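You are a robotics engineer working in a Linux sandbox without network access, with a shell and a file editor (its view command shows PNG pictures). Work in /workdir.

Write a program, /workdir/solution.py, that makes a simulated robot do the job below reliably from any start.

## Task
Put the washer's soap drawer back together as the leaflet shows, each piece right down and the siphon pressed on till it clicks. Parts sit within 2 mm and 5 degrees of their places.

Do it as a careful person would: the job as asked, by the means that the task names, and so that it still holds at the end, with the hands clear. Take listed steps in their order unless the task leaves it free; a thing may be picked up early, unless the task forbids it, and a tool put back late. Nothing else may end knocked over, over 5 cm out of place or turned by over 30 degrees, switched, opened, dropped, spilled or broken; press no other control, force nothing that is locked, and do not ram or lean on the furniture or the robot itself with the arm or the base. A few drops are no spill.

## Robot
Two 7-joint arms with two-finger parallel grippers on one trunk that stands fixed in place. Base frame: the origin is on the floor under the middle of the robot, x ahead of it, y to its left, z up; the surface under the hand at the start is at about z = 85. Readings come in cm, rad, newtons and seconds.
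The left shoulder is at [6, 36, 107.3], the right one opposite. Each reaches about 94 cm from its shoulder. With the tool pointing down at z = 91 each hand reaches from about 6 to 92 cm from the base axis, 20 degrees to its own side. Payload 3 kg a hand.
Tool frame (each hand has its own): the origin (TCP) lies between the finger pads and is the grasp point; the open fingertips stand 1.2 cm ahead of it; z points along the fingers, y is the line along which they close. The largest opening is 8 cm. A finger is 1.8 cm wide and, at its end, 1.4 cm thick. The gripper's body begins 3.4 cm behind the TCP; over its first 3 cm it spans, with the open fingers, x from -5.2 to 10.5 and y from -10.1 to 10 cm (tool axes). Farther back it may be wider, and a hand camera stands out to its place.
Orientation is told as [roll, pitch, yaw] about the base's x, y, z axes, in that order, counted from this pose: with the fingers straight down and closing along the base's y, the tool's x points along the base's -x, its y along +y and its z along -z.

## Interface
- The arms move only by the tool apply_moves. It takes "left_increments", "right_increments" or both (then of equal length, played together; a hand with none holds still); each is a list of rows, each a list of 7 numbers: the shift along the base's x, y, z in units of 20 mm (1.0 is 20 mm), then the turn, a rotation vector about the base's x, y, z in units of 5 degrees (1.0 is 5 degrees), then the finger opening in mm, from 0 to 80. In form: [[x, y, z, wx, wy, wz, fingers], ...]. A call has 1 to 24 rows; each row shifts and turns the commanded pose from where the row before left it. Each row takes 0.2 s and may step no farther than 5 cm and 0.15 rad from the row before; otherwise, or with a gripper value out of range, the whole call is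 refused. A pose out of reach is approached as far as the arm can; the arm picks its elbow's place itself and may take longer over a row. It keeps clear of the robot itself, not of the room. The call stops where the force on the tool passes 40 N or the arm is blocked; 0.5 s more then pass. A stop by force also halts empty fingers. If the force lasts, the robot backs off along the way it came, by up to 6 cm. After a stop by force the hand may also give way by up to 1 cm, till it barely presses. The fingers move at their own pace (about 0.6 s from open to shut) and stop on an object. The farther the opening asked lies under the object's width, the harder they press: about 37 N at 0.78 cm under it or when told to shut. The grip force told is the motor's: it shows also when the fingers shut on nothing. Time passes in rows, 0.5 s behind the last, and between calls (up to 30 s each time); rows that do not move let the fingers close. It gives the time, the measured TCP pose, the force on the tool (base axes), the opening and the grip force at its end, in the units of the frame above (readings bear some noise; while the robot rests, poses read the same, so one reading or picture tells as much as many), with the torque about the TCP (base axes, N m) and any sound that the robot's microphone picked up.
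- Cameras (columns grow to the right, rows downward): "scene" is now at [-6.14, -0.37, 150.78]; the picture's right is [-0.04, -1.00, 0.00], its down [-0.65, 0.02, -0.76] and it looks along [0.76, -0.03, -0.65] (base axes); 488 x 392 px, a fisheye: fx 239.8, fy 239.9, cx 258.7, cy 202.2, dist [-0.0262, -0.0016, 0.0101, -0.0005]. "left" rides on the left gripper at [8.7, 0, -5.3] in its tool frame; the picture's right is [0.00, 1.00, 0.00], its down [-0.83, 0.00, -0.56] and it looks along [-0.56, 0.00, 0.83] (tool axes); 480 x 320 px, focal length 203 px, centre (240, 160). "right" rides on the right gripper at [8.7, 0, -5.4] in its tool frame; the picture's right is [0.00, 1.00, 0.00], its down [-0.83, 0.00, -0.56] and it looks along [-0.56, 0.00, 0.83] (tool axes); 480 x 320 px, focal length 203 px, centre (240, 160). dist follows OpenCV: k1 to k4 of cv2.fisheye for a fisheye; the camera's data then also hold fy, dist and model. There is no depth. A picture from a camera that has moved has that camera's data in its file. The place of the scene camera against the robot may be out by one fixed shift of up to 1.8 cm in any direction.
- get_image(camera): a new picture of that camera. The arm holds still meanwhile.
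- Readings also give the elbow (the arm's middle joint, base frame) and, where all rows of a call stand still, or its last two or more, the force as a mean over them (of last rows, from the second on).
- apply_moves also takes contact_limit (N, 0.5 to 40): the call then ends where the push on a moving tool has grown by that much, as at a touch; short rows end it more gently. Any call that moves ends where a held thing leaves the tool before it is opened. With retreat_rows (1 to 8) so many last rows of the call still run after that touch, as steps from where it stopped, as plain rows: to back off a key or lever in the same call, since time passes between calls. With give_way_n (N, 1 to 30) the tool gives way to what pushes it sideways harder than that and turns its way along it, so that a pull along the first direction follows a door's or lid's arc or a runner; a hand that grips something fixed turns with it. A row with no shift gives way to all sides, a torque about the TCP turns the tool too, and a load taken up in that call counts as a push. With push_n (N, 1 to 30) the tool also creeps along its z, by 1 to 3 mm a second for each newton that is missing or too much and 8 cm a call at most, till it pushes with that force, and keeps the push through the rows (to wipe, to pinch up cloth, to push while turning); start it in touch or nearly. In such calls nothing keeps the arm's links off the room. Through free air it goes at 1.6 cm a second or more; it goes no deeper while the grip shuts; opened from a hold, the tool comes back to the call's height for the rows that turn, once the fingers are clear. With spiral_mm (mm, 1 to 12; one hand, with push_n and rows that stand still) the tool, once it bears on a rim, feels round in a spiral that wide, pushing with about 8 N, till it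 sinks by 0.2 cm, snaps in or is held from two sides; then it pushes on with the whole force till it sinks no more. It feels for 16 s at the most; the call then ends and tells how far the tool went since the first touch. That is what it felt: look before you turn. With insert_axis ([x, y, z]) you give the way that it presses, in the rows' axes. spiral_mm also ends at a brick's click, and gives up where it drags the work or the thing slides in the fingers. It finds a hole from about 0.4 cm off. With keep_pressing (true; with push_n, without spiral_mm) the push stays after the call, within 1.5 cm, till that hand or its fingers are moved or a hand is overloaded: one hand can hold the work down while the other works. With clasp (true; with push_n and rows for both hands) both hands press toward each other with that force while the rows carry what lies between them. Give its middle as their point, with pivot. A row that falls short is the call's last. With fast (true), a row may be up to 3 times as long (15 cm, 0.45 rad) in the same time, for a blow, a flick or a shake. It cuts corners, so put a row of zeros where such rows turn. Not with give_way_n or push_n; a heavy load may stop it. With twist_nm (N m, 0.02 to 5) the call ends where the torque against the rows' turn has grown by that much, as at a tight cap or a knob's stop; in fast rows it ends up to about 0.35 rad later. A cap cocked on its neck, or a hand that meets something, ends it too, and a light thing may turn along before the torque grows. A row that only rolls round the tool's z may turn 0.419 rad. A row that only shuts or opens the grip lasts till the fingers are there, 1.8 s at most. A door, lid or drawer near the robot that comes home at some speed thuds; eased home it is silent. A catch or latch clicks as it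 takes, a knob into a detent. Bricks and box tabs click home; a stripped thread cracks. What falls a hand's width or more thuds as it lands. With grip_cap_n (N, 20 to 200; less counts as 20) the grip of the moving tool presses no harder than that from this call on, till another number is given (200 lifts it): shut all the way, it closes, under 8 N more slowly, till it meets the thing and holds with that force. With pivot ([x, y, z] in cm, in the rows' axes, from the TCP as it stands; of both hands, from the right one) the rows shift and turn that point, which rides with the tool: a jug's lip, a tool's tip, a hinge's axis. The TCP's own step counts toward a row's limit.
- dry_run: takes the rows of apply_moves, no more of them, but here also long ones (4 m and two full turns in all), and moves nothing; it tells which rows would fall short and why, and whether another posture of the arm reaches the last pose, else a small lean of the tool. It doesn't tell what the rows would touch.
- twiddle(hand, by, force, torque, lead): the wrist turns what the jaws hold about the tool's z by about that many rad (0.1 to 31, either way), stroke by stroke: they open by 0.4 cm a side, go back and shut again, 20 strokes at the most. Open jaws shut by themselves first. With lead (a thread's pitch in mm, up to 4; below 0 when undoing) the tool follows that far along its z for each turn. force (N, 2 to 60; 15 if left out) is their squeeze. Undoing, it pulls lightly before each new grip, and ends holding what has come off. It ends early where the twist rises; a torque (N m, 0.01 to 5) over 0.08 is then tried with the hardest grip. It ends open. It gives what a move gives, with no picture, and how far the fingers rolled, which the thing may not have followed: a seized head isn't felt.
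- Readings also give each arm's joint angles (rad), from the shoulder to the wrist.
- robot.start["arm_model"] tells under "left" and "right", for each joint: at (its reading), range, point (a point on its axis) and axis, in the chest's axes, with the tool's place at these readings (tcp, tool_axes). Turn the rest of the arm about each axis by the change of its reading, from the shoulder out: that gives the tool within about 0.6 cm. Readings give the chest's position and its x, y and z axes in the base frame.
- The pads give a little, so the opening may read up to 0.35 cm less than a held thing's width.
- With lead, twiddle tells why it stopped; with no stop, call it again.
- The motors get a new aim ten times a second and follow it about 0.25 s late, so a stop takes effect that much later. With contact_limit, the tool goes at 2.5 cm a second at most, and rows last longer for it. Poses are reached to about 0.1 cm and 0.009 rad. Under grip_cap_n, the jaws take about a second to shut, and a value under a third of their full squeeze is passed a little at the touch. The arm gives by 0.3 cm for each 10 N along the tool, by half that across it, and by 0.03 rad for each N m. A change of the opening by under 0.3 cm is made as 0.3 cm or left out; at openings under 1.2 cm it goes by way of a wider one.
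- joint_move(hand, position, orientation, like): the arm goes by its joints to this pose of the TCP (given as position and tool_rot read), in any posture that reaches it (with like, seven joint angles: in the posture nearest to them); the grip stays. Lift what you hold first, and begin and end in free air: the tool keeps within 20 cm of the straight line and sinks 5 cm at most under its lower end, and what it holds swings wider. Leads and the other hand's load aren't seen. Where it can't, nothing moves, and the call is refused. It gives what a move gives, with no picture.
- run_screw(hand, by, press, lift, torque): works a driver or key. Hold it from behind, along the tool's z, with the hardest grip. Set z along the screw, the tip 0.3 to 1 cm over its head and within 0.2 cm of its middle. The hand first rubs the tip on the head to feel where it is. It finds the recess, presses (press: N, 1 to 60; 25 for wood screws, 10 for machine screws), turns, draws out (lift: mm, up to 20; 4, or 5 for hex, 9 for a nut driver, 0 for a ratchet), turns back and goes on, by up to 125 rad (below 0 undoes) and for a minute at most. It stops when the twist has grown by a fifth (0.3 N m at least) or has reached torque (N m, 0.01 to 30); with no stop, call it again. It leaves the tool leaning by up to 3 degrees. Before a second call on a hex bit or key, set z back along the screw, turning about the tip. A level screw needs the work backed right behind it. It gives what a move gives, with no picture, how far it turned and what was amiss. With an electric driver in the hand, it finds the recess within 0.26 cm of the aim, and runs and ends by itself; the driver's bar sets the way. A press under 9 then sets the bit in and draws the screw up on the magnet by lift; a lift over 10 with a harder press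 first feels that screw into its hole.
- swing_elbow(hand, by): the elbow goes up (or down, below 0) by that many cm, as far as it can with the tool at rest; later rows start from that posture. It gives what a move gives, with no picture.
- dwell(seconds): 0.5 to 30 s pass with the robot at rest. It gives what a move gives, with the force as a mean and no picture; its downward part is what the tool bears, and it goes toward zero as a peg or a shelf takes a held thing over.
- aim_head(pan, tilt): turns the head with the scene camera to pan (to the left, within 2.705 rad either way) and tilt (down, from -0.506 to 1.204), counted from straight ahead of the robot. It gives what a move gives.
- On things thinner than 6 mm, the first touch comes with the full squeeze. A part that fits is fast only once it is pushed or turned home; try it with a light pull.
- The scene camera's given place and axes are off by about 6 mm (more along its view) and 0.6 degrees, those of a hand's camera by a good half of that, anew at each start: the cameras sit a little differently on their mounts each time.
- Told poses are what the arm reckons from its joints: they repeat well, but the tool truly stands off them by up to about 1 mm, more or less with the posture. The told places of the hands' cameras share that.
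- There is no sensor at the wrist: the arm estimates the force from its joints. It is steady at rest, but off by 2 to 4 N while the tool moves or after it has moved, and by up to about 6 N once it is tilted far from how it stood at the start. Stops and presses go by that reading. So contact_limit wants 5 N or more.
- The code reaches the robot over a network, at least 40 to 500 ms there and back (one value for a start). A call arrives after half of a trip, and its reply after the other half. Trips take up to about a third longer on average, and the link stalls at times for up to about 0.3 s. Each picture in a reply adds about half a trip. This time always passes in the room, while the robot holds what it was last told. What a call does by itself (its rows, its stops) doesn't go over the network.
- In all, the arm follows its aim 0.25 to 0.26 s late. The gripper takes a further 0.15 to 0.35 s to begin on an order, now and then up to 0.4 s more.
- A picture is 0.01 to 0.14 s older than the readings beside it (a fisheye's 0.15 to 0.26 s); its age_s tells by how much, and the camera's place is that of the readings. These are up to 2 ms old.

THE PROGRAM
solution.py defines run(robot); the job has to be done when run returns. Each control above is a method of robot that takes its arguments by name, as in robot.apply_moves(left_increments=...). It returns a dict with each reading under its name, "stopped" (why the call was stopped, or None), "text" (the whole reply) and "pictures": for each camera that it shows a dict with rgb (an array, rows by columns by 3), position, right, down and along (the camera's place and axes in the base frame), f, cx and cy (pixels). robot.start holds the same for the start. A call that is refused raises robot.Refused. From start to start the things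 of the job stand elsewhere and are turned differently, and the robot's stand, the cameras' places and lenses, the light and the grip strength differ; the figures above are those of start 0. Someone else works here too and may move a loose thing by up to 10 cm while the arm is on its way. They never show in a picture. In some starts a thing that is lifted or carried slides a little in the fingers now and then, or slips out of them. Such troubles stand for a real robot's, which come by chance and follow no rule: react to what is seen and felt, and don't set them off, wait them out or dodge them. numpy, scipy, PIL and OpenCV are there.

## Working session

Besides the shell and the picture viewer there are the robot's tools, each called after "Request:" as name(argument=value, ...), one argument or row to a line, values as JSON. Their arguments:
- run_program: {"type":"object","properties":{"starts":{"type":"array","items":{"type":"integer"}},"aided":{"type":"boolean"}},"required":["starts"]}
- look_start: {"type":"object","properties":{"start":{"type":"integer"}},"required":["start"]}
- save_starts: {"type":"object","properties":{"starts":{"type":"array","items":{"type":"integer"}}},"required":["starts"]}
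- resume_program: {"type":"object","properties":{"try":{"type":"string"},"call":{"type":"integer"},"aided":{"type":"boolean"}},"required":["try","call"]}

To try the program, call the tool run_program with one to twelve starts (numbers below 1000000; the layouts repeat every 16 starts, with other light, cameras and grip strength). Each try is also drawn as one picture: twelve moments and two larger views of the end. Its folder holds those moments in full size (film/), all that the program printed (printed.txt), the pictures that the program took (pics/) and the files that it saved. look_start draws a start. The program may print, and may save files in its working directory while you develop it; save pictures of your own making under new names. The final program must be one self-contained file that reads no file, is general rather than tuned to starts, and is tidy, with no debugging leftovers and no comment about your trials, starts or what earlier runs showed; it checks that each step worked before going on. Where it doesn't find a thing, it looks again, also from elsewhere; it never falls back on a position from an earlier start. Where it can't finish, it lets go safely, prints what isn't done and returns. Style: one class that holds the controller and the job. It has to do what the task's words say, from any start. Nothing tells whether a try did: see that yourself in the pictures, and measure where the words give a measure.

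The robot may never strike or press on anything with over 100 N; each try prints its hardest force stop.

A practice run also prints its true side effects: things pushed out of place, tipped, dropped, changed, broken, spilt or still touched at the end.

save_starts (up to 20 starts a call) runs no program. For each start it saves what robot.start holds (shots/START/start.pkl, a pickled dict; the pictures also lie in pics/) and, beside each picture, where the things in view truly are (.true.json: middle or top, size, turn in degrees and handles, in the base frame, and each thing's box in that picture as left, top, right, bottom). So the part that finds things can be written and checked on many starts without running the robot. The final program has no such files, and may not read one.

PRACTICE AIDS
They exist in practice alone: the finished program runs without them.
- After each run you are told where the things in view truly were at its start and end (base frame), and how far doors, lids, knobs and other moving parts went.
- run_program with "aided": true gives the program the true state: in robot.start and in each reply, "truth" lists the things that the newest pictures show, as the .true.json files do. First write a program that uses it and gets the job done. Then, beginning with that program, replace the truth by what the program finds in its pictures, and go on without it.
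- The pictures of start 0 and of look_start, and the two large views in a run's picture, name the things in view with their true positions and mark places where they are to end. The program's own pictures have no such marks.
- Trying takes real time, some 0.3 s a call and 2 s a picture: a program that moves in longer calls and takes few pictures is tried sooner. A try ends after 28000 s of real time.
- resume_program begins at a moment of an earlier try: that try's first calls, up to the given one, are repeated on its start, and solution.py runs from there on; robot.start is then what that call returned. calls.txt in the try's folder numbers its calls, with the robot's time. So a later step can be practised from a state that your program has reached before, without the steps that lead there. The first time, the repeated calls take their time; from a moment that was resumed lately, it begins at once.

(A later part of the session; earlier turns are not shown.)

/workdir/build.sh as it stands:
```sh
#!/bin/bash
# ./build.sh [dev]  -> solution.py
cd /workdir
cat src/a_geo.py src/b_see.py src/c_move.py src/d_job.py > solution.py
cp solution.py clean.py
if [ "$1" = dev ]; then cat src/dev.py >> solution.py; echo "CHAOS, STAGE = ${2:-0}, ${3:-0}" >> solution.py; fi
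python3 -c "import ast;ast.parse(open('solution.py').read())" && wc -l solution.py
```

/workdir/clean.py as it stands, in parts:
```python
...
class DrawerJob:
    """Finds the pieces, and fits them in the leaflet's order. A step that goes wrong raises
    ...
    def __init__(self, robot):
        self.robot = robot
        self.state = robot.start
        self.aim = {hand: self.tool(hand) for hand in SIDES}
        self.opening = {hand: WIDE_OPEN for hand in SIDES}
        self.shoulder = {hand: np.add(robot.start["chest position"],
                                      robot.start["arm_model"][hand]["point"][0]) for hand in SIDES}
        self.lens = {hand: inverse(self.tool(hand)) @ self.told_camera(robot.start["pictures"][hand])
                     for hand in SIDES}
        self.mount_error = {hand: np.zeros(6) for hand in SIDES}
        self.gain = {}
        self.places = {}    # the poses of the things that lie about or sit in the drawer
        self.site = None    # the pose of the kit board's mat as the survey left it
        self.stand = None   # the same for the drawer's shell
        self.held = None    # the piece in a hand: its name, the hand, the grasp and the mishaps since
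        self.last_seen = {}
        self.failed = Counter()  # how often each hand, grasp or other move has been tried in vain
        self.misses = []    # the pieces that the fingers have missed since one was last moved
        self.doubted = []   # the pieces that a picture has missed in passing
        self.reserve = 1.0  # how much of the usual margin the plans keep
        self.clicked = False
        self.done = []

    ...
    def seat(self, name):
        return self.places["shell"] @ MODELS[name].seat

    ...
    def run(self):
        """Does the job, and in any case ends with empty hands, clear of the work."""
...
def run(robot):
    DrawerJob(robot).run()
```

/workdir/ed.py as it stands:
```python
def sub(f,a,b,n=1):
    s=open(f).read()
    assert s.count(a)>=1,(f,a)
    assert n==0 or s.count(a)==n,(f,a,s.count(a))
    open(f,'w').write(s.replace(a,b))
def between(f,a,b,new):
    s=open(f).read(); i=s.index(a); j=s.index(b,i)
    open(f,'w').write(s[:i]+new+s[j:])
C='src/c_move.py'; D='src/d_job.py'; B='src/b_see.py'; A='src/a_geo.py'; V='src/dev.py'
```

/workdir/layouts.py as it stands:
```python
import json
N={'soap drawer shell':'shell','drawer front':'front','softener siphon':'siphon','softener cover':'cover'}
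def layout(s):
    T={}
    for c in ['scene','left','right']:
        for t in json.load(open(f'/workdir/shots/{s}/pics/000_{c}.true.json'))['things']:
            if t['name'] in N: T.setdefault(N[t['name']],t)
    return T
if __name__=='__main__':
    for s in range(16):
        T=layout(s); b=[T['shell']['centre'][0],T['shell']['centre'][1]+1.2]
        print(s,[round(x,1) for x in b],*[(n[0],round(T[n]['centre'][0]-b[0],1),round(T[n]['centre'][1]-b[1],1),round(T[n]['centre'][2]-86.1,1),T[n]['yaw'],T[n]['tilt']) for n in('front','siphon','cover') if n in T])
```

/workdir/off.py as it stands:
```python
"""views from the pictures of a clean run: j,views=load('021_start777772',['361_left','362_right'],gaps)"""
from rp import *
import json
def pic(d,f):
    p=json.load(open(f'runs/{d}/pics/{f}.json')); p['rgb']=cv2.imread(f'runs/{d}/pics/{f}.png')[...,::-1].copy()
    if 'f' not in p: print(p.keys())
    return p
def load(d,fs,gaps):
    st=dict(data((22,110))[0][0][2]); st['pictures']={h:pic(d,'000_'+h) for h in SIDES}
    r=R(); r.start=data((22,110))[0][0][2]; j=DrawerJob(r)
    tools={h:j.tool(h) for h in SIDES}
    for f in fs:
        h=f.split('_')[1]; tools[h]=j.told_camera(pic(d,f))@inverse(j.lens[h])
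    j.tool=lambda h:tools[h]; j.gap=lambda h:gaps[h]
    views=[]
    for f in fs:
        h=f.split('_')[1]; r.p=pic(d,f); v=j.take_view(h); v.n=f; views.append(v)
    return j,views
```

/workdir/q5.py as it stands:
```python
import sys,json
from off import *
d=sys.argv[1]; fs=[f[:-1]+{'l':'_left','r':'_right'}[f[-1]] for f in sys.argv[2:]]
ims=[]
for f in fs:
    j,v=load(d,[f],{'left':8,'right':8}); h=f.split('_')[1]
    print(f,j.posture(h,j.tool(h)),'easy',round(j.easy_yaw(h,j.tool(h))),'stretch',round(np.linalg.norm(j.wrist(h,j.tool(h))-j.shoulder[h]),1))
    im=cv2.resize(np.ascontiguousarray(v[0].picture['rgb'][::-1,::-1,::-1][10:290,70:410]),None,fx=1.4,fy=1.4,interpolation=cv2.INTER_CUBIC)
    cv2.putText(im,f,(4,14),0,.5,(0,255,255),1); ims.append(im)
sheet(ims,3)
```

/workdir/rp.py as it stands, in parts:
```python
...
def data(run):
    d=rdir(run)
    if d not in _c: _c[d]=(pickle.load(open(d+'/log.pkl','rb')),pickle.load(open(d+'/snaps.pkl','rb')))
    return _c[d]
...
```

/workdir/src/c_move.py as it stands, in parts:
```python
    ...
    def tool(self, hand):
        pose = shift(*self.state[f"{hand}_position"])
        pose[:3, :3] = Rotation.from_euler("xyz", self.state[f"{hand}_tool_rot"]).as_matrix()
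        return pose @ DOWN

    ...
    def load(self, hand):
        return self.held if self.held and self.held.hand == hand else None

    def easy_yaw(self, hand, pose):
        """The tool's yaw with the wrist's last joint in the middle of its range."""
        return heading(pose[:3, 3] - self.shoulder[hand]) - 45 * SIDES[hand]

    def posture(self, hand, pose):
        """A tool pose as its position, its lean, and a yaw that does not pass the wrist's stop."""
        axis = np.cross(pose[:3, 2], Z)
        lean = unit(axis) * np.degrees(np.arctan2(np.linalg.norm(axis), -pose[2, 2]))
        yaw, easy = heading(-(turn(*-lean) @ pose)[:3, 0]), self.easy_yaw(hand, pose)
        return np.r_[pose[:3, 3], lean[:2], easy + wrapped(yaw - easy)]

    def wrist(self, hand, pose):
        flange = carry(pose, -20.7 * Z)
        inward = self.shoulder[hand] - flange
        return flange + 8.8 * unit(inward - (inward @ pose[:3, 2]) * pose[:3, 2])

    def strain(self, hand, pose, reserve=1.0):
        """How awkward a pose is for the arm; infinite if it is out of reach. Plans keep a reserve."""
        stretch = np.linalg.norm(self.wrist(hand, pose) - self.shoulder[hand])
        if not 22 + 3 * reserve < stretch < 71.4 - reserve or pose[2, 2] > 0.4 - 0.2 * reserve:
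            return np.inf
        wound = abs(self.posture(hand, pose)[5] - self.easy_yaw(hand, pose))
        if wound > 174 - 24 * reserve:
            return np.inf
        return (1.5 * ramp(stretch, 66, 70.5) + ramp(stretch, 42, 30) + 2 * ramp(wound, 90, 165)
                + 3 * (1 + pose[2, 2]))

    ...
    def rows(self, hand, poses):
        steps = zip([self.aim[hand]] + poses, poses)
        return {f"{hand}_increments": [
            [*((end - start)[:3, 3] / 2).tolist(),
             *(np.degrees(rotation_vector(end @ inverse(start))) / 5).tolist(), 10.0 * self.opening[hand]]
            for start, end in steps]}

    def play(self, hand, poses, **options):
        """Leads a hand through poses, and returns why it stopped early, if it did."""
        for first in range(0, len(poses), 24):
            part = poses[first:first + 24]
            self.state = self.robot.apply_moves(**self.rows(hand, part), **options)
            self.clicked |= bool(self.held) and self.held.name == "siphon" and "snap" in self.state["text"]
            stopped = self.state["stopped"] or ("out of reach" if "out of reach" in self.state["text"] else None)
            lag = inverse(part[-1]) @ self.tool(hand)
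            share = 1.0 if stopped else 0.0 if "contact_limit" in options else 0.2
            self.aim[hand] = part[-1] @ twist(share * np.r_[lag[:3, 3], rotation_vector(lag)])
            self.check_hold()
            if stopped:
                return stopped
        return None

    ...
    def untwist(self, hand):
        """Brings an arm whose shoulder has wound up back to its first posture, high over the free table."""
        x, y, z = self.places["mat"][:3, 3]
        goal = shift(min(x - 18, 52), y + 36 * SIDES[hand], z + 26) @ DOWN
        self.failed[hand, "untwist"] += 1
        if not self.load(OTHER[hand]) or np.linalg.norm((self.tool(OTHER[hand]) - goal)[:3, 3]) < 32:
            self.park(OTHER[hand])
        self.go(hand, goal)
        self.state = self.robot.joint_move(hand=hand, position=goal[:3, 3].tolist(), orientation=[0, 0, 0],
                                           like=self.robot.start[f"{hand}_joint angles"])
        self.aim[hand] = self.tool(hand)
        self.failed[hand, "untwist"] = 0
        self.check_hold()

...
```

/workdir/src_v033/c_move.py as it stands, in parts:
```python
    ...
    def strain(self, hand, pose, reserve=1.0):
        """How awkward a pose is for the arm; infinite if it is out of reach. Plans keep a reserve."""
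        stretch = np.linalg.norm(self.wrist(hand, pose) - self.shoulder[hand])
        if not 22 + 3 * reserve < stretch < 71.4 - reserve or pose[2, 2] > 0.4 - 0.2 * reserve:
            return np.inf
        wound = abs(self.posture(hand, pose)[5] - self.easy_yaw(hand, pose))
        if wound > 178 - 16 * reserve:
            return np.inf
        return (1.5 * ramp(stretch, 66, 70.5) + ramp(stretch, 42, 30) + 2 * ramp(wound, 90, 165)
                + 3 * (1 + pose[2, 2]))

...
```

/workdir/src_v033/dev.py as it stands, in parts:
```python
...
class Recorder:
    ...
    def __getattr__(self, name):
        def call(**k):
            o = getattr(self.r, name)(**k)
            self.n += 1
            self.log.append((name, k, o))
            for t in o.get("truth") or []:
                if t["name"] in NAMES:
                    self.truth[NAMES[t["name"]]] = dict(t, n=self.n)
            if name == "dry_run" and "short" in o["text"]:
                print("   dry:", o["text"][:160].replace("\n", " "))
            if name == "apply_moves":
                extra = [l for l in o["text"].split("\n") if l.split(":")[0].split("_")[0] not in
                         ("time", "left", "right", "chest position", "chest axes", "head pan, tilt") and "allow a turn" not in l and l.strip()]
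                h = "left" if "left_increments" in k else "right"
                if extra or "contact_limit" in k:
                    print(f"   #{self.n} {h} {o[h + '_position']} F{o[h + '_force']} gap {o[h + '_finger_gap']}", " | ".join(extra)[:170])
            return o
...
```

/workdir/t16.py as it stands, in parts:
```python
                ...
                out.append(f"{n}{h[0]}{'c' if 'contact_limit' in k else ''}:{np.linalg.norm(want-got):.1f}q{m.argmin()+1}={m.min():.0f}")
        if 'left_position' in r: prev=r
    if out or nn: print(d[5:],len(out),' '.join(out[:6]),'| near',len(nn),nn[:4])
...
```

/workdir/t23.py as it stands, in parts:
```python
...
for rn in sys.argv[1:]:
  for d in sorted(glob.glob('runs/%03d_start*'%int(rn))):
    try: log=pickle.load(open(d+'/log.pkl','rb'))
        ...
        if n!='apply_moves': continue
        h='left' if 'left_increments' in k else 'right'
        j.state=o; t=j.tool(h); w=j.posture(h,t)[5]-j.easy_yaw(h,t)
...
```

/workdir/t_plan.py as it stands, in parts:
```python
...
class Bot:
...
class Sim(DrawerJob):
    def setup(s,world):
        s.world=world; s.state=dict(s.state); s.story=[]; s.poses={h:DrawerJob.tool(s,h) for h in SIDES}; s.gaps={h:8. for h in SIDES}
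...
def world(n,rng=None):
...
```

View /workdir/v/a.png

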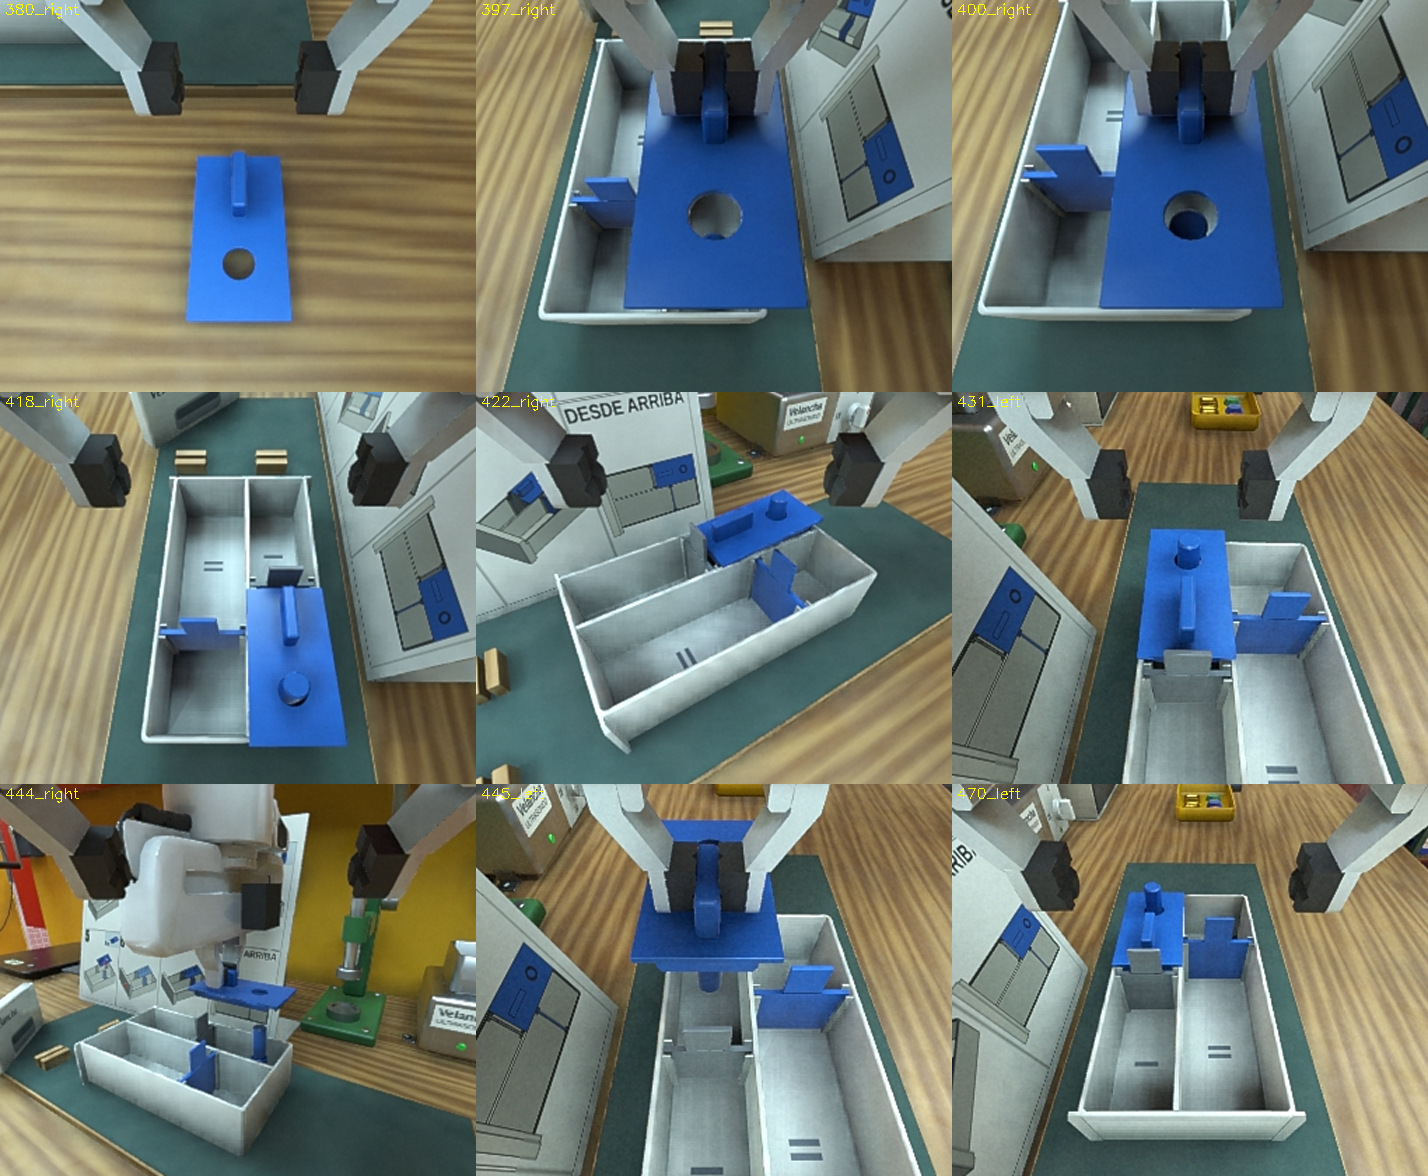

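```bash
cd /workdir && cat > q6.py <<'E'
import sys
from t_plan import *
class S2(Sim):
    def insert(s,seat,op):
        h=s.held.hand; t=s.seat(s.held.name)@seat@s.held.grasp.pose
        s.story.append(f'[{s.held.name[:3]} w{s.posture(h,t)[5]-s.easy_yaw(h,t):.0f} s{np.linalg.norm(s.wrist(h,t)-s.shoulder[h]):.1f}]'); Sim.insert(s,seat,op)
    def pick(s,w):
        h=w.hand; t=s.places[w.name]@w.grasp.pose
        s.story.append(f'w{s.posture(h,t)[5]-s.easy_yaw(h,t):.0f}'); Sim.pick(s,w)
import t_plan; t_plan.Sim0=Sim
for n in map(int,sys.argv[1:]):
    W=world(n); j=S2(Bot(n%16)); j.setup(W)
    with contextlib.redirect_stdout(io.StringIO()): j.run()
    print(n,' '.join(x for x in j.story if not x.startswith('in')),len(j.done))
E
python3 q6.py 3 12 0 2
```

```text
3 w67 gat-l(0.3,0.0) [gat w81 s65.0] w65 div-l(0.3,0.2) [div w76 s64.6] w-56 sip-r(6.8,1.4) ASIDE w35 sip-r(1.8,0.5) HO [sip w-99 s66.6] w-2 cov-r(0.8,0.0) [cov w-157 s64.5] w82 fro-l(1.6,0.0) [fro w70 s59.5] 5
12 w71 gat-l(0.3,5.4) HO [gat w-71 s48.5] w66 fro-l(1.6,0.0) ASIDE w66 div-l(0.3,0.0) [div w78 s63.3] w-125 sip-r(4.3,8.8) HO [sip w38 s65.3] w-9 cov-r(0.8,0.0) [cov w-159 s59.9] w69 fro-l(1.6,0.3) [fro w72 s61.9] 5
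0 w74 gat-l(0.3,0.0) [gat w89 s56.5] w70 div-l(0.3,0.0) [div w83 s58.2] w-35 sip-l(1.8,2.9) HO [sip w-39 s55.1] w-29 cov-r(0.8,0.0) [cov w-163 s52.8] w-70 fro-l(1.6,0.2) [fro w77 s46.5] 5
2 w59 gat-l(0.3,0.2) [gat w74 s59.4] w57 div-l(0.3,0.0) [div w70 s62.5] w27 sip-r(1.8,1.8) HO [sip w-75 s64.3] w69 cov-r(0.8,0.0) [cov w16 s65.7] w85 fro-l(1.6,0.0) [fro w63 s55.7] 5
```

```bash
cd /workdir && python3 q5.py 033_start4290 393r 396r 399r 413r 416r 419r 422r 398l 421l | cut -c1-120; python3 - <<'E'
import json
for f in ('393_right','399_right','413_right','422_right'):
    print(f,json.load(open(f'runs/033_start4290/pics/{f}.json')))
E
awk '$1>=345 && $1<=400 {printf "%s:%s:%s ", $1,$2,substr($4,1,3)}' runs/033_start4290/calls.txt
```

```text
393_right [73.46  1.9  98.85 20.26  0.16 90.94] easy 74 stretch 66.2
396_right [73.6   2.15 96.79  0.76  0.06 90.29] easy 74 stretch 69.5
399_right [73.68  2.16 96.74 -1.89  0.39 90.27] easy 74 stretch 70.1
413_right [ 73.41   2.14 101.97  -1.43  -2.92  90.16] easy 75 stretch 69.7
416_right [73.43  2.08 98.75 -1.97 -2.92 90.19] easy 74 stretch 69.1
419_right [73.42  2.1  98.39 -1.98 -2.93 90.17] easy 74 stretch 69.1
422_right [73.4   2.12 98.05 -1.47 -2.91 90.17] easy 74 stretch 68.9
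398_left [ 59.42   7.98 107.38 -17.55 -30.42 -29.87] easy -73 stretch 42.9
421_left [ 54.66  10.55 111.96 -17.59 -30.21 -29.86] easy -73 stretch 39.5
393_right {'position': [73.63, -7.98, 100.86], 'right': [-0.9999, -0.0158, -0.003], 'down': [-0.0116, 0.5809, 0.8138], 'along': [-0.0112, 0.8139, -0.581], 'f': 203.0, 'cx': 240.0, 'cy': 160.0, 'age_s': 0.047}
399_right {'position': [73.78, -6.23, 102.33], 'right': [-1.0, -0.0047, 0.007], 'down': [-0.0002, 0.8451, 0.5348], 'along': [-0.0084, 0.5347, -0.845], 'f': 203.0, 'cx': 240.0, 'cy': 160.0, 'age_s': 0.032}
413_right {'position': [73.18, -6.29, 107.49], 'right': [-0.9987, -0.0033, -0.0509], 'down': [-0.0304, 0.8407, 0.5407], 'along': [0.0409, 0.5415, -0.8397], 'f': 203.0, 'cx': 240.0, 'cy': 160.0, 'age_s': 0.035}
422_right {'position': [73.17, -6.31, 103.57], 'right': [-0.9987, -0.0037, -0.0507], 'down': [-0.0305, 0.8411, 0.54], 'along': [0.0406, 0.5409, -0.8401], 'f': 203.0, 'cx': 240.0, 'cy': 160.0, 'age_s': 0.021}
345:635.4:dry 346:639.0:app 347:639.1:get 348:639.4:get 349:645.1:app 350:645.3:get 351:645.5:get 352:647.5:app 353:647.7:get 354:647.9:get 355:649.2:app 356:650.2:app 357:653.0:app 358:655.8:app 359:658.0:app 360:658.2:dry 361:661.9:app 362:662.1:dry 363:663.3:app 364:663.5:dry 365:667.0:app 366:667.2:get 367:667.4:get 368:669.2:app 369:669.4:get 370:669.6:get 371:670.9:app 372:671.0:get 373:671.3:get 374:672.7:app 375:672.8:get 376:673.1:get 377:674.3:app 378:675.4:app 379:677.8:app 380:680.7:app 381:682.1:app 382:683.8:app 383:685.5:app 384:685.6:dry 385:689.1:app 386:691.3:app 387:691.5:dry 388:692.7:app 389:692.9:get 390:693.1:dry 391:698.0:app 392:698.1:get 393:698.4:dry 394:704.0:app 395:708.6:app 396:708.8:get 397:710.5:dry 398:716.0:app 399:720.8:app 400:722.7:app 
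```

View /workdir/v/a.png

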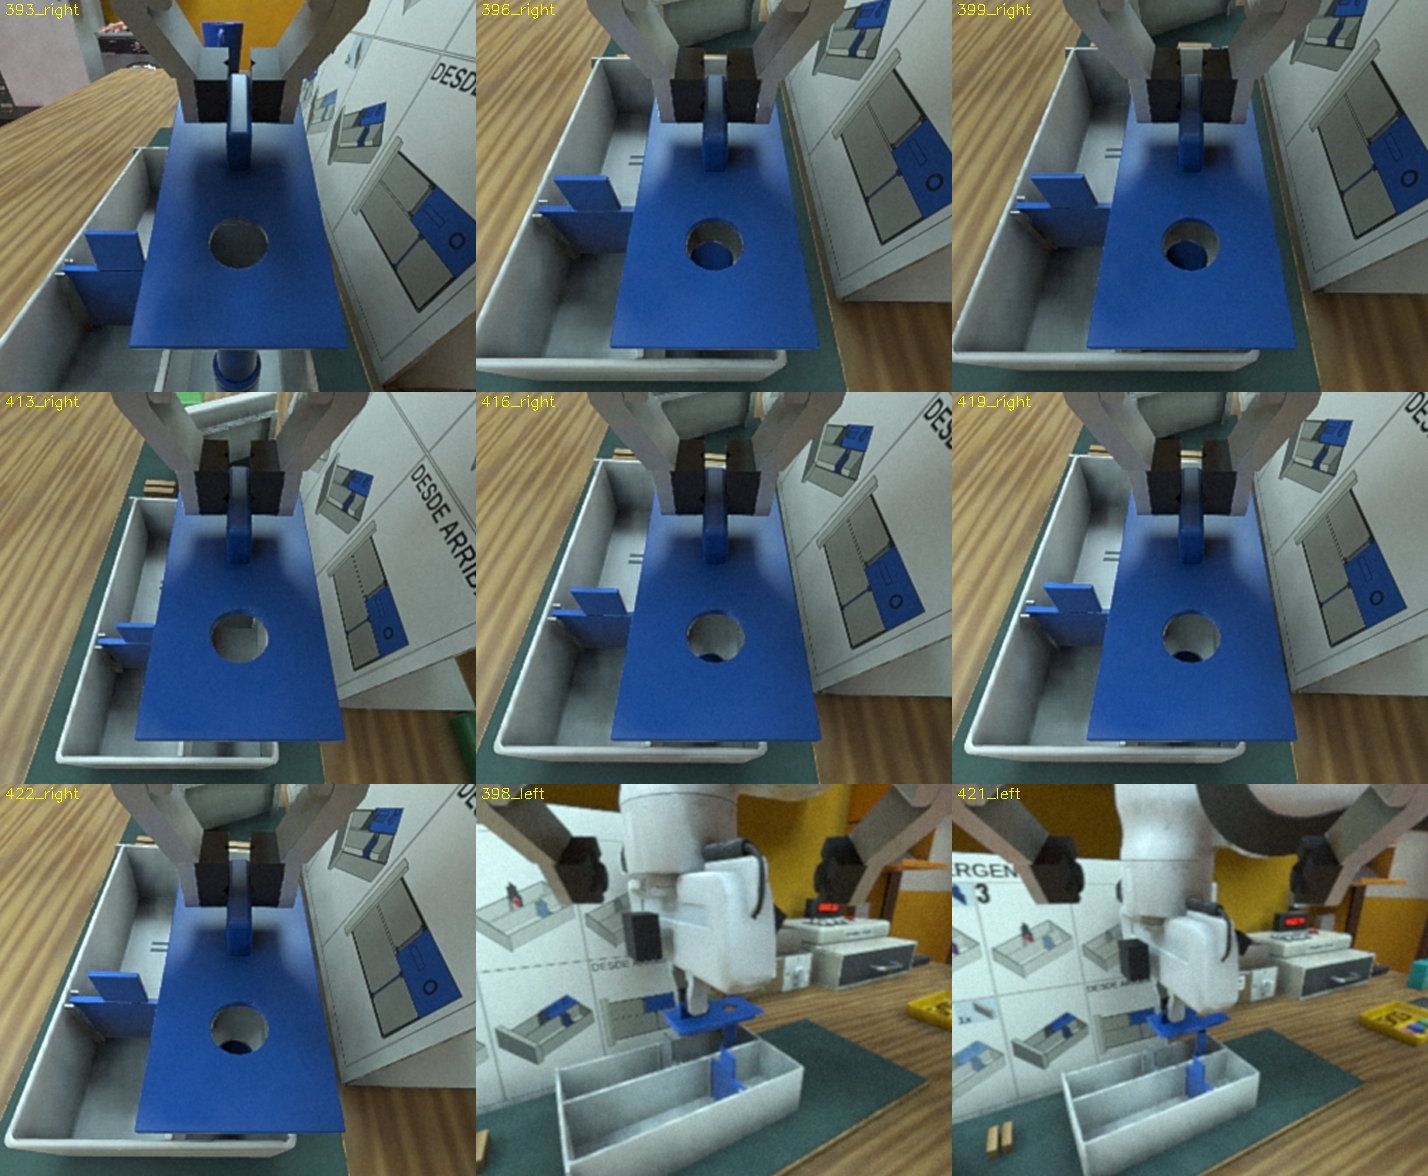

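```bash
cd /workdir && cat > t24.py <<'E'
import sys,glob,re,collections
from rp import *
j=DrawerJob.__new__(DrawerJob); kinds=collections.Counter(); shown=0
for rn in sys.argv[1:]:
  for d in sorted(glob.glob('runs/%03d_start*'%int(rn))):
    try: log=pickle.load(open(d+'/log.pkl','rb'))
    except Exception: continue
    last=None
    for i,(n,k,o) in enumerate(log):
        if n=='apply_moves' and last is not None:
            h='left' if 'left_increments' in k else 'right'
            rows=np.array(k[h+'_increments']); want=rows[:,:3].sum(0)*2
            got=np.subtract(o[h+'_position'],last[h+'_position'])
            extra=[l for l in o["text"].split("\n") if l.split(":")[0].split("_")[0] not in ("time","left","right","chest position","chest axes","head pan, tilt") and l.strip() and 'allow a turn' not in l]
            for l in extra: kinds[re.sub(r'[-\d.]+|left|right','#',l)[:150]]+=1
            if np.linalg.norm(want-got)>0.45 and not o['stopped'] and shown<25:
                shown+=1; print(d[5:],i,h[0],'cl' if 'contact_limit' in k else '',want,got,np.degrees(o[h+'_joint angles']).round().astype(int).tolist(),' | '.join(extra)[:160])
        if 'left_position' in o and n!='start': last=o
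for k,v in kinds.most_common(): print(v,k)
E
python3 t24.py 15 16 17 19 22 28 30 31 | cut -c1-260
```

```text
015_start10 520 l  [-9.  0.  0.] [-8.9   0.   -1.97] [20, 11, 8, 140, -3, 31, -61] 
015_start10 598 l  [-7.79  4.5   0.  ] [-7.57  4.19 -0.41] [21, 8, -3, 142, 21, 28, -83] 
015_start10 599 l  [0.  0.  0.5] [-0.24  0.16  0.09] [21, 8, -3, 142, 20, 30, -83] 
015_start10 971 l  [-7.79 -4.5   0.  ] [-7.07 -4.61 -1.45] [7, 22, 29, 130, -28, 25, 65] 
015_start10 972 l  [0.  0.  0.5] [-0.39 -0.17  0.02] [6, 22, 30, 130, -27, 24, 65] 
015_start10 1115 r  [-4.33 -2.5   0.  ] [-4.02 -1.94 -0.34] [12, 31, 11, 107, 3, 36, -73] 
015_start10 1116 r  [0.  0.  0.5] [-0.22 -0.22 -0.03] [11, 31, 11, 108, 4, 36, -73] 
015_start17 79 l cl [ 0.   0.  -1.5] [-0.01 -0.01 -0.92] [22, 46, 6, 76, -19, 41, 38] 
015_start17 81 l  [0.   0.03 3.5 ] [-0.02  0.03  2.85] [22, 44, 7, 76, -18, 44, 37] 
015_start17 120 l cl [ 0.   0.  -1.5] [ 0.02  0.01 -1.01] [22, 50, 1, 73, -23, 30, 39] 
015_start17 122 l  [0.   0.02 3.5 ] [0.03 0.02 2.92] [21, 48, 2, 72, -22, 33, 37] 
015_start17 217 l  [-0.01 -0.01  3.5 ] [-0.01  0.01  2.35] [21, 53, 7, 64, -5, 33, -2] 
015_start17 336 l cl [ 0.   0.  -1.5] [ 0.05  0.03 -0.79] [21, 44, -7, 76, 3, 50, 14] 
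015_start17 338 l  [-0.    0.04  3.5 ] [-0.03 -0.01  2.8 ] [21, 42, -7, 76, 3, 53, 14] 
015_start18 81 l cl [ 0.   0.  -1.5] [ 0.03 -0.04 -0.98] [39, 34, -10, 95, 1, 43, 30] 
015_start18 83 l  [0.   0.01 3.5 ] [-0.06  0.02  2.9 ] [39, 31, -10, 95, 1, 46, 30] 
015_start18 121 l cl [ 0.   0.  -1.5] [ 0.   -0.01 -0.9 ] [35, 40, -12, 86, 4, 46, 23] 
015_start18 123 l  [0.  0.  3.5] [0.   0.01 2.87] [35, 37, -12, 85, 4, 49, 24] 
015_start18 199 l  [ 0.01 -0.02  3.5 ] [-0.11  0.02  2.53] [41, 41, -7, 81, -40, 49, -90] 
015_start19 82 l cl [ 0.   0.  -1.5] [ 0.01 -0.02 -1.03] [27, 45, 13, 77, -18, 53, 46] 
015_start19 84 l  [0.   0.01 3.5 ] [0.01 0.02 2.93] [27, 43, 13, 76, -18, 56, 46] 
015_start19 123 l cl [ 0.   0.  -1.5] [ 0.05 -0.04 -0.92] [27, 45, 9, 78, -24, 43, 47] 
015_start19 125 l  [-0.  -0.   3.5] [-0.03  0.01  2.85] [26, 43, 9, 77, -23, 46, 46] 
015_start19 239 r  [-0.01 -0.01  3.5 ] [-0.15  0.01  2.52] [26, 29, -4, 99, -26, 40, -109] 
015_start21 191 l  [-0.    0.01  3.5 ] [-0.02 -0.07  2.78] [78, 44, -51, 98, 15, 33, -135] 
426 stopped in row # (# hand): the force on the tool changed by as much as was asked; the commanded pose now lies on the row's line, as far along as the t
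311 stops so far: #, the hardest at # N
76 stopped in row # (# hand): the held thing # the tool; the commanded pose is now the measured one
55 heard: snap
23 heard: thud
2 heard: thud, thud
2 stopped in row # (# hand): the force on the tool passed its limit at # N (the readings are from after the stop); the commanded pose is now the measure
```

```bash
cd /workdir && sed -i "s/and not o\['stopped'\] and shown<25/and not o['stopped'] and shown<25 and max(np.linalg.norm(o[h+'_force']),np.linalg.norm(last[h+'_force']))<7 and abs(want[2]-3.5)>.1 and abs(want[2]+1.5)>.1 and 'push_n' not in k/; s/^for k,v in kinds.*//" t24.py && python3 t24.py 17 19 22 28 30 31 | cut -c1-200; grep -l "out of reach" runs/*/dev.txt runs/*/printed.txt | tr '\n' ' '; grep -h "out of reach" runs/*/dev.txt | cut -c1-330 | head -5
```

```text
017_start33 281 l  [0.  0.  0.5] [-0.2   0.03 -0.02] [1, 42, 11, 85, -1, 54, -36] 
022_start777772 319 r cl [ 0.   -0.01 -2.31] [ 0.   -0.01 -0.01] [31, 33, -5, 87, -8, 65, 119] 
022_start901232 264 r cl [ 0.    0.01 -2.31] [ 0.01  0.   -1.68] [-135, -20, 164, 112, -3, 54, -58] 
runs/012_start13/dev.txt runs/009_start0/printed.txt runs/012_start13/printed.txt runs/021_start314166/printed.txt runs/033_start4256/printed.txt    #147 left [63.43, -8.93, 104.67] F[-0.4, 0.2, -0.6] gap 1.3 left hand out of reach, approached as far as the arm can: row 4 (row 4: joint 1 at its end (1 is at the shoulder); short by 0.7 cm and 0.052 rad)
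Setback: the left hand was stopped: out of reach.
```

```bash
cd /workdir && cat > q7.py <<'E'
import sys
from rp import *
run=(int(sys.argv[1]),int(sys.argv[2])); log,snaps=data(run); cum=None
for n in range(int(sys.argv[3]),int(sys.argv[4])):
    nm,k,o=log[n]
    if nm=='apply_moves':
        h='left' if 'left_increments' in k else 'right'
        rows=np.array(k[h+'_increments']); want=rows[:,:3].sum(0)*2
        cum=np.array(o[h+'_position']) if cum is None else cum+want
        print(n,h[0],len(rows),k.get('contact_limit',''),'cum',cum,'pos',o[h+'_position'],'F',o[h+'_force'],np.degrees(o[h+'_joint angles']).round().astype(int).tolist(),(o['stopped'] or '')[:20], len(o['text']))
        if o['stopped']: cum=np.array(o[h+'_position'])
    else: print(n,nm)
E
python3 q7.py 22 777772 314 328; python3 q7.py 22 901232 261 271; python3 -c "
from rp import *
print(data((22,777772))[0][319][2]['text'][:150]); print([k for k in data((22,777772))[0][319][2]]); print(data((22,777772))[0][319][2]['text'][-300:])"
```

```text
314 r 8  cum [68.69 -8.11 96.39] pos [68.69, -8.11, 96.39] F [-0.1, -0.7, 0.2] [31, 33, -6, 87, -7, 66, 119]  779
315 get_image
316 get_image
317 r 2  cum [68.74 -8.05 96.36] pos [68.8, -8.13, 96.32] F [-1.2, -1.1, 0.7] [31, 33, -5, 86, -8, 65, 119]  778
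318 r 2  cum [68.71 -8.03 96.36] pos [68.68, -8.0, 96.33] F [-0.1, -1.2, 0.5] [31, 33, -5, 87, -8, 65, 119]  777
319 r 8 8 cum [68.72 -8.04 94.05] pos [68.68, -8.01, 96.32] F [0.0, -1.1, 0.3] [31, 33, -5, 87, -8, 65, 119]  778
320 r 11 10 cum [68.72 -8.04 92.55] pos [68.68, -8.01, 96.32] F [0.0, -1.3, 0.5] [31, 33, -5, 87, -8, 65, 119]  778
321 r 2  cum [68.72 -8.04 93.15] pos [68.71, -8.02, 96.87] F [-0.5, -0.4, -0.7] [31, 33, -5, 86, -8, 66, 119]  778
322 r 2  cum [68.72 -8.17 93.15] pos [68.7, -8.18, 96.92] F [-0.2, -0.2, -0.5] [31, 33, -6, 86, -8, 66, 119]  778
323 r 2 8 cum [68.72 -8.17 92.69] pos [68.72, -8.19, 96.42] F [-1.0, 0.0, 1.2] [31, 33, -6, 86, -8, 66, 119]  779
324 r 11 10 cum [68.72 -8.17 91.19] pos [68.71, -8.16, 96.16] F [-0.8, -0.1, 1.6] [31, 33, -6, 87, -8, 66, 119]  779
325 r 2  cum [68.72 -8.17 91.79] pos [68.7, -8.16, 96.78] F [-1.0, -0.3, -0.9] [31, 33, -6, 86, -8, 66, 119]  780
326 r 2  cum [68.71 -7.91 91.79] pos [68.72, -7.9, 96.75] F [0.1, -0.9, -0.1] [31, 33, -6, 86, -8, 67, 119]  779
327 r 2 8 cum [68.71 -7.91 91.37] pos [68.71, -7.91, 96.27] F [-0.7, -1.7, 0.8] [31, 34, -6, 86, -8, 66, 119]  779
261 get_image
262 r 3  cum [58.6  -8.2  96.12] pos [58.6, -8.2, 96.12] F [0.0, 0.3, -0.7] [-116, -21, 143, 111, 5, 56, -64]  796
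263 r 2  cum [58.6  -8.18 96.12] pos [58.58, -8.17, 96.09] F [0.8, -0.1, -0.7] [-116, -21, 143, 111, 5, 56, -64]  784
264 r 8 8 cum [58.6  -8.18 93.81] pos [58.59, -8.17, 94.41] F [-0.5, -0.3, -1.2] [-135, -20, 164, 112, -3, 54, -58]  785
265 r 11 10 cum [58.6  -8.18 92.31] pos [58.59, -8.17, 94.4] F [-0.9, -0.5, -1.1] [-135, -20, 164, 112, -3, 54, -58]  778
266 r 2  cum [58.6  -8.18 92.91] pos [58.6, -8.16, 94.99] F [0.4, 0.0, -1.1] [-132, -19, 160, 112, -2, 55, -59]  798
267 r 2  cum [58.6  -8.3  92.91] pos [58.59, -8.24, 95.0] F [-0.4, 0.2, -2.1] [-130, -20, 158, 112, -1, 55, -60]  782
268 r 1 8 cum [58.6  -8.3  93.04] pos [58.6, -8.27, 95.1] F [0.2, 0.2, -2.5] [-130, -20, 158, 112, -1, 55, -60]  783
269 r 11 10 cum [58.6  -8.3  91.54] pos [58.61, -8.22, 94.29] F [-0.6, 0.2, -1.1] [-133, -20, 162, 112, -3, 54, -59]  785
270 r 2  cum [58.6  -8.3  92.14] pos [58.61, -8.24, 94.84] F [-0.2, 1.3, -2.3] [-133, -19, 161, 112, -3, 55, -59]  785
time: 660.2
left_position: [49.9, 0.67, 108.03]
left_tool_rot: [0.004, -0.609, -0.522]
left_force: [0.0, -3.4, 0.0]
left_torque: [0.23, 0.09, 0.18]
le
['stopped', 'text', 'time', 'left_position', 'left_tool_rot', 'left_force', 'left_torque', 'left_finger_gap', 'left_grip_force', 'left_joint angles', 'left_elbow', 'right_position', 'right_tool_rot', 'right_force', 'right_torque', 'right_finger_gap', 'right_grip_force', 'right_joint angles', 'right_elbow', "right joints allow a turn about the tool's z of", 'chest position', 'chest axes', 'head pan, tilt', 'truth', 'pictures']
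ight_joint angles: [0.536, 0.579, -0.094, 1.511, -0.131, 1.143, 2.073]
right_elbow: [27.2, -24.31, 129.29]
right joints allow a turn about the tool's z of: [0.0, -6.109]
chest position: [0.02, -0.01, 107.28]
chest axes: [[1.0, 0.0, 0.0], [0.0, 1.0, 0.0], [0.0, 0.0, 1.0]]
head pan, tilt: [0.0, 0.721]
```

```bash
cd /workdir && cat > t25.py <<'E'
import sys,glob
from rp import *
rows=[]
for rn in sys.argv[1:]:
  for d in sorted(glob.glob('runs/%03d_start*'%int(rn))):
    try: log=pickle.load(open(d+'/log.pkl','rb'))
    except Exception: continue
    cum={}
    for i,(n,k,o) in enumerate(log):
        if n!='apply_moves': continue
        h='left' if 'left_increments' in k else 'right'; pos=np.array(o[h+'_position']); F=np.linalg.norm(o[h+'_force'])
        if h in cum and 'contact_limit' in k and not o['stopped']:
            cum[h]=cum[h]+np.array(k[h+'_increments'])[:,:3].sum(0)*2
            rows.append((np.linalg.norm(cum[h]-pos),F,k['contact_limit'],d[5:],i))
        else: cum[h]=pos
print(len(rows))
a=np.array([r[:2] for r in rows])
for lo,hi in ((0,3),(3,6),(6,10),(10,15),(15,25),(25,45)):
    s=a[(a[:,1]>=lo)&(a[:,1]<hi)]
    if len(s): print(lo,hi,len(s),np.percentile(s[:,0],[50,90,99,100]))
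print([(round(r[0],2),round(r[1],1),*r[2:]) for r in sorted(rows,key=lambda r:0.04*r[1]-r[0]) if r[3][:3]!='022'][:14])
E
python3 t25.py 17 19 28 30 31 | sed 's/np.float64//g'
```

```text
1329
0 3 1000 [0.07 0.11 0.16 0.25]
3 6 126 [0.09 0.2  0.38 0.4 ]
6 10 75 [0.5  0.61 0.63 0.64]
10 15 77 [0.74 0.86 1.02 1.03]
15 25 51 [0.89 1.07 1.09 1.1 ]
[((1.02), (13.3), 15, '031_start321', 344), ((1.1), (16.0), 15, '031_start321', 345), ((1.03), (14.9), 15, '019_start38', 330), ((0.93), (12.5), 15, '019_start38', 329), ((1.07), (16.1), 15, '019_start33', 535), ((0.82), (10.6), 15, '031_start321', 343), ((1.08), (17.4), 15, '028_start205', 203), ((1.05), (16.6), 15, '028_start201', 199), ((0.96), (14.5), 15, '019_start33', 534), ((0.98), (15.1), 15, '028_start777772', 303), ((0.77), (10.5), 15, '019_start38', 328), ((1.07), (18.0), 15, '028_start777772', 304), ((0.97), (15.6), 15, '028_start205', 202), ((0.96), (15.3), 15, '017_start12', 289)]
```

```bash
cd /workdir && cat > p.py <<'E'
from ed import *
sub(C,"if wound > 174 - 24 * reserve:","if wound > 178 - 16 * reserve:")
sub(C,'''            share = 1.0 if stopped else 0.0 if "contact_limit" in options else 0.2
''','''            give = 0.5 + 0.07 * np.linalg.norm(self.state[f"{hand}_force"])
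            fell_short = np.linalg.norm(lag[:3, 3]) > give  # which a guarded move does not tell
            share = 1.0 if stopped or fell_short else 0.0 if "contact_limit" in options else 0.2
''')
E
PYTHONPATH=. python3 p.py; ./build.sh; python3 q5.py 033_start4205 079l 100l 099r 172l 171r 175l 349l 350r 378r 379l 381r 382l | cut -c1-120; awk '$1>=84 && $1<=150 {printf "%s ", $2}' runs/033_start4205/calls.txt
```

```text
1739 solution.py
079_left [60.05 11.08 98.67  0.31  0.5  -0.01] easy -70 stretch 52.4
100_left [62.91 -8.98 99.21 -0.08  0.02  0.17] easy -83 stretch 65.0
099_right [ 62.81 -24.7  106.75  34.74  -0.11  90.11] easy 56 stretch 50.6
172_left [62.78 -8.96 99.19 -0.08  0.64 -0.11] easy -83 stretch 65.0
171_right [ 62.76 -24.83 106.76  34.9   -0.32  89.99] easy 56 stretch 50.5
175_left [62.78 -8.96 98.48 -0.05  0.41  0.26] easy -83 stretch 64.8
349_left [ 49.56   5.28 100.17 -30.19  -0.12 -81.38] easy -80 stretch 40.4
350_right [49.94 -2.25 91.44 30.07 -0.18 92.22] easy 83 stretch 41.2
378_right [ 68.29 -28.5  105.37  35.09  -0.26  89.75] easy 52 stretch 55.6
379_left [  68.3   -12.46   98.26   -0.03  -15.15 -179.74] easy -83 stretch 66.7
381_right [ 68.3  -28.49 105.38  35.08  -0.26  89.76] easy 52 stretch 55.6
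382_left [  68.08  -12.42   97.3    -0.22  -15.14 -180.6 ] easy -83 stretch 66.4
185.4 186.6 187.8 188.9 191.3 192.5 193.7 194.8 197.1 198.4 199.7 200.8 203.4 204.6 205.9 206.9 209.4 210.6 211.9 212.9 215.3 216.6 218.0 219.1 221.6 222.8 224.1 225.1 227.6 228.8 230.0 231.2 233.6 234.8 236.1 237.2 239.7 240.9 242.2 243.2 245.6 246.9 248.1 249.2 251.8 253.1 254.4 255.5 257.9 259.1 261.4 261.7 267.3 268.6 269.0 270.3 270.7 276.4 277.6 278.0 278.5 280.0 280.3 280.8 282.3 283.7 287.7 
```

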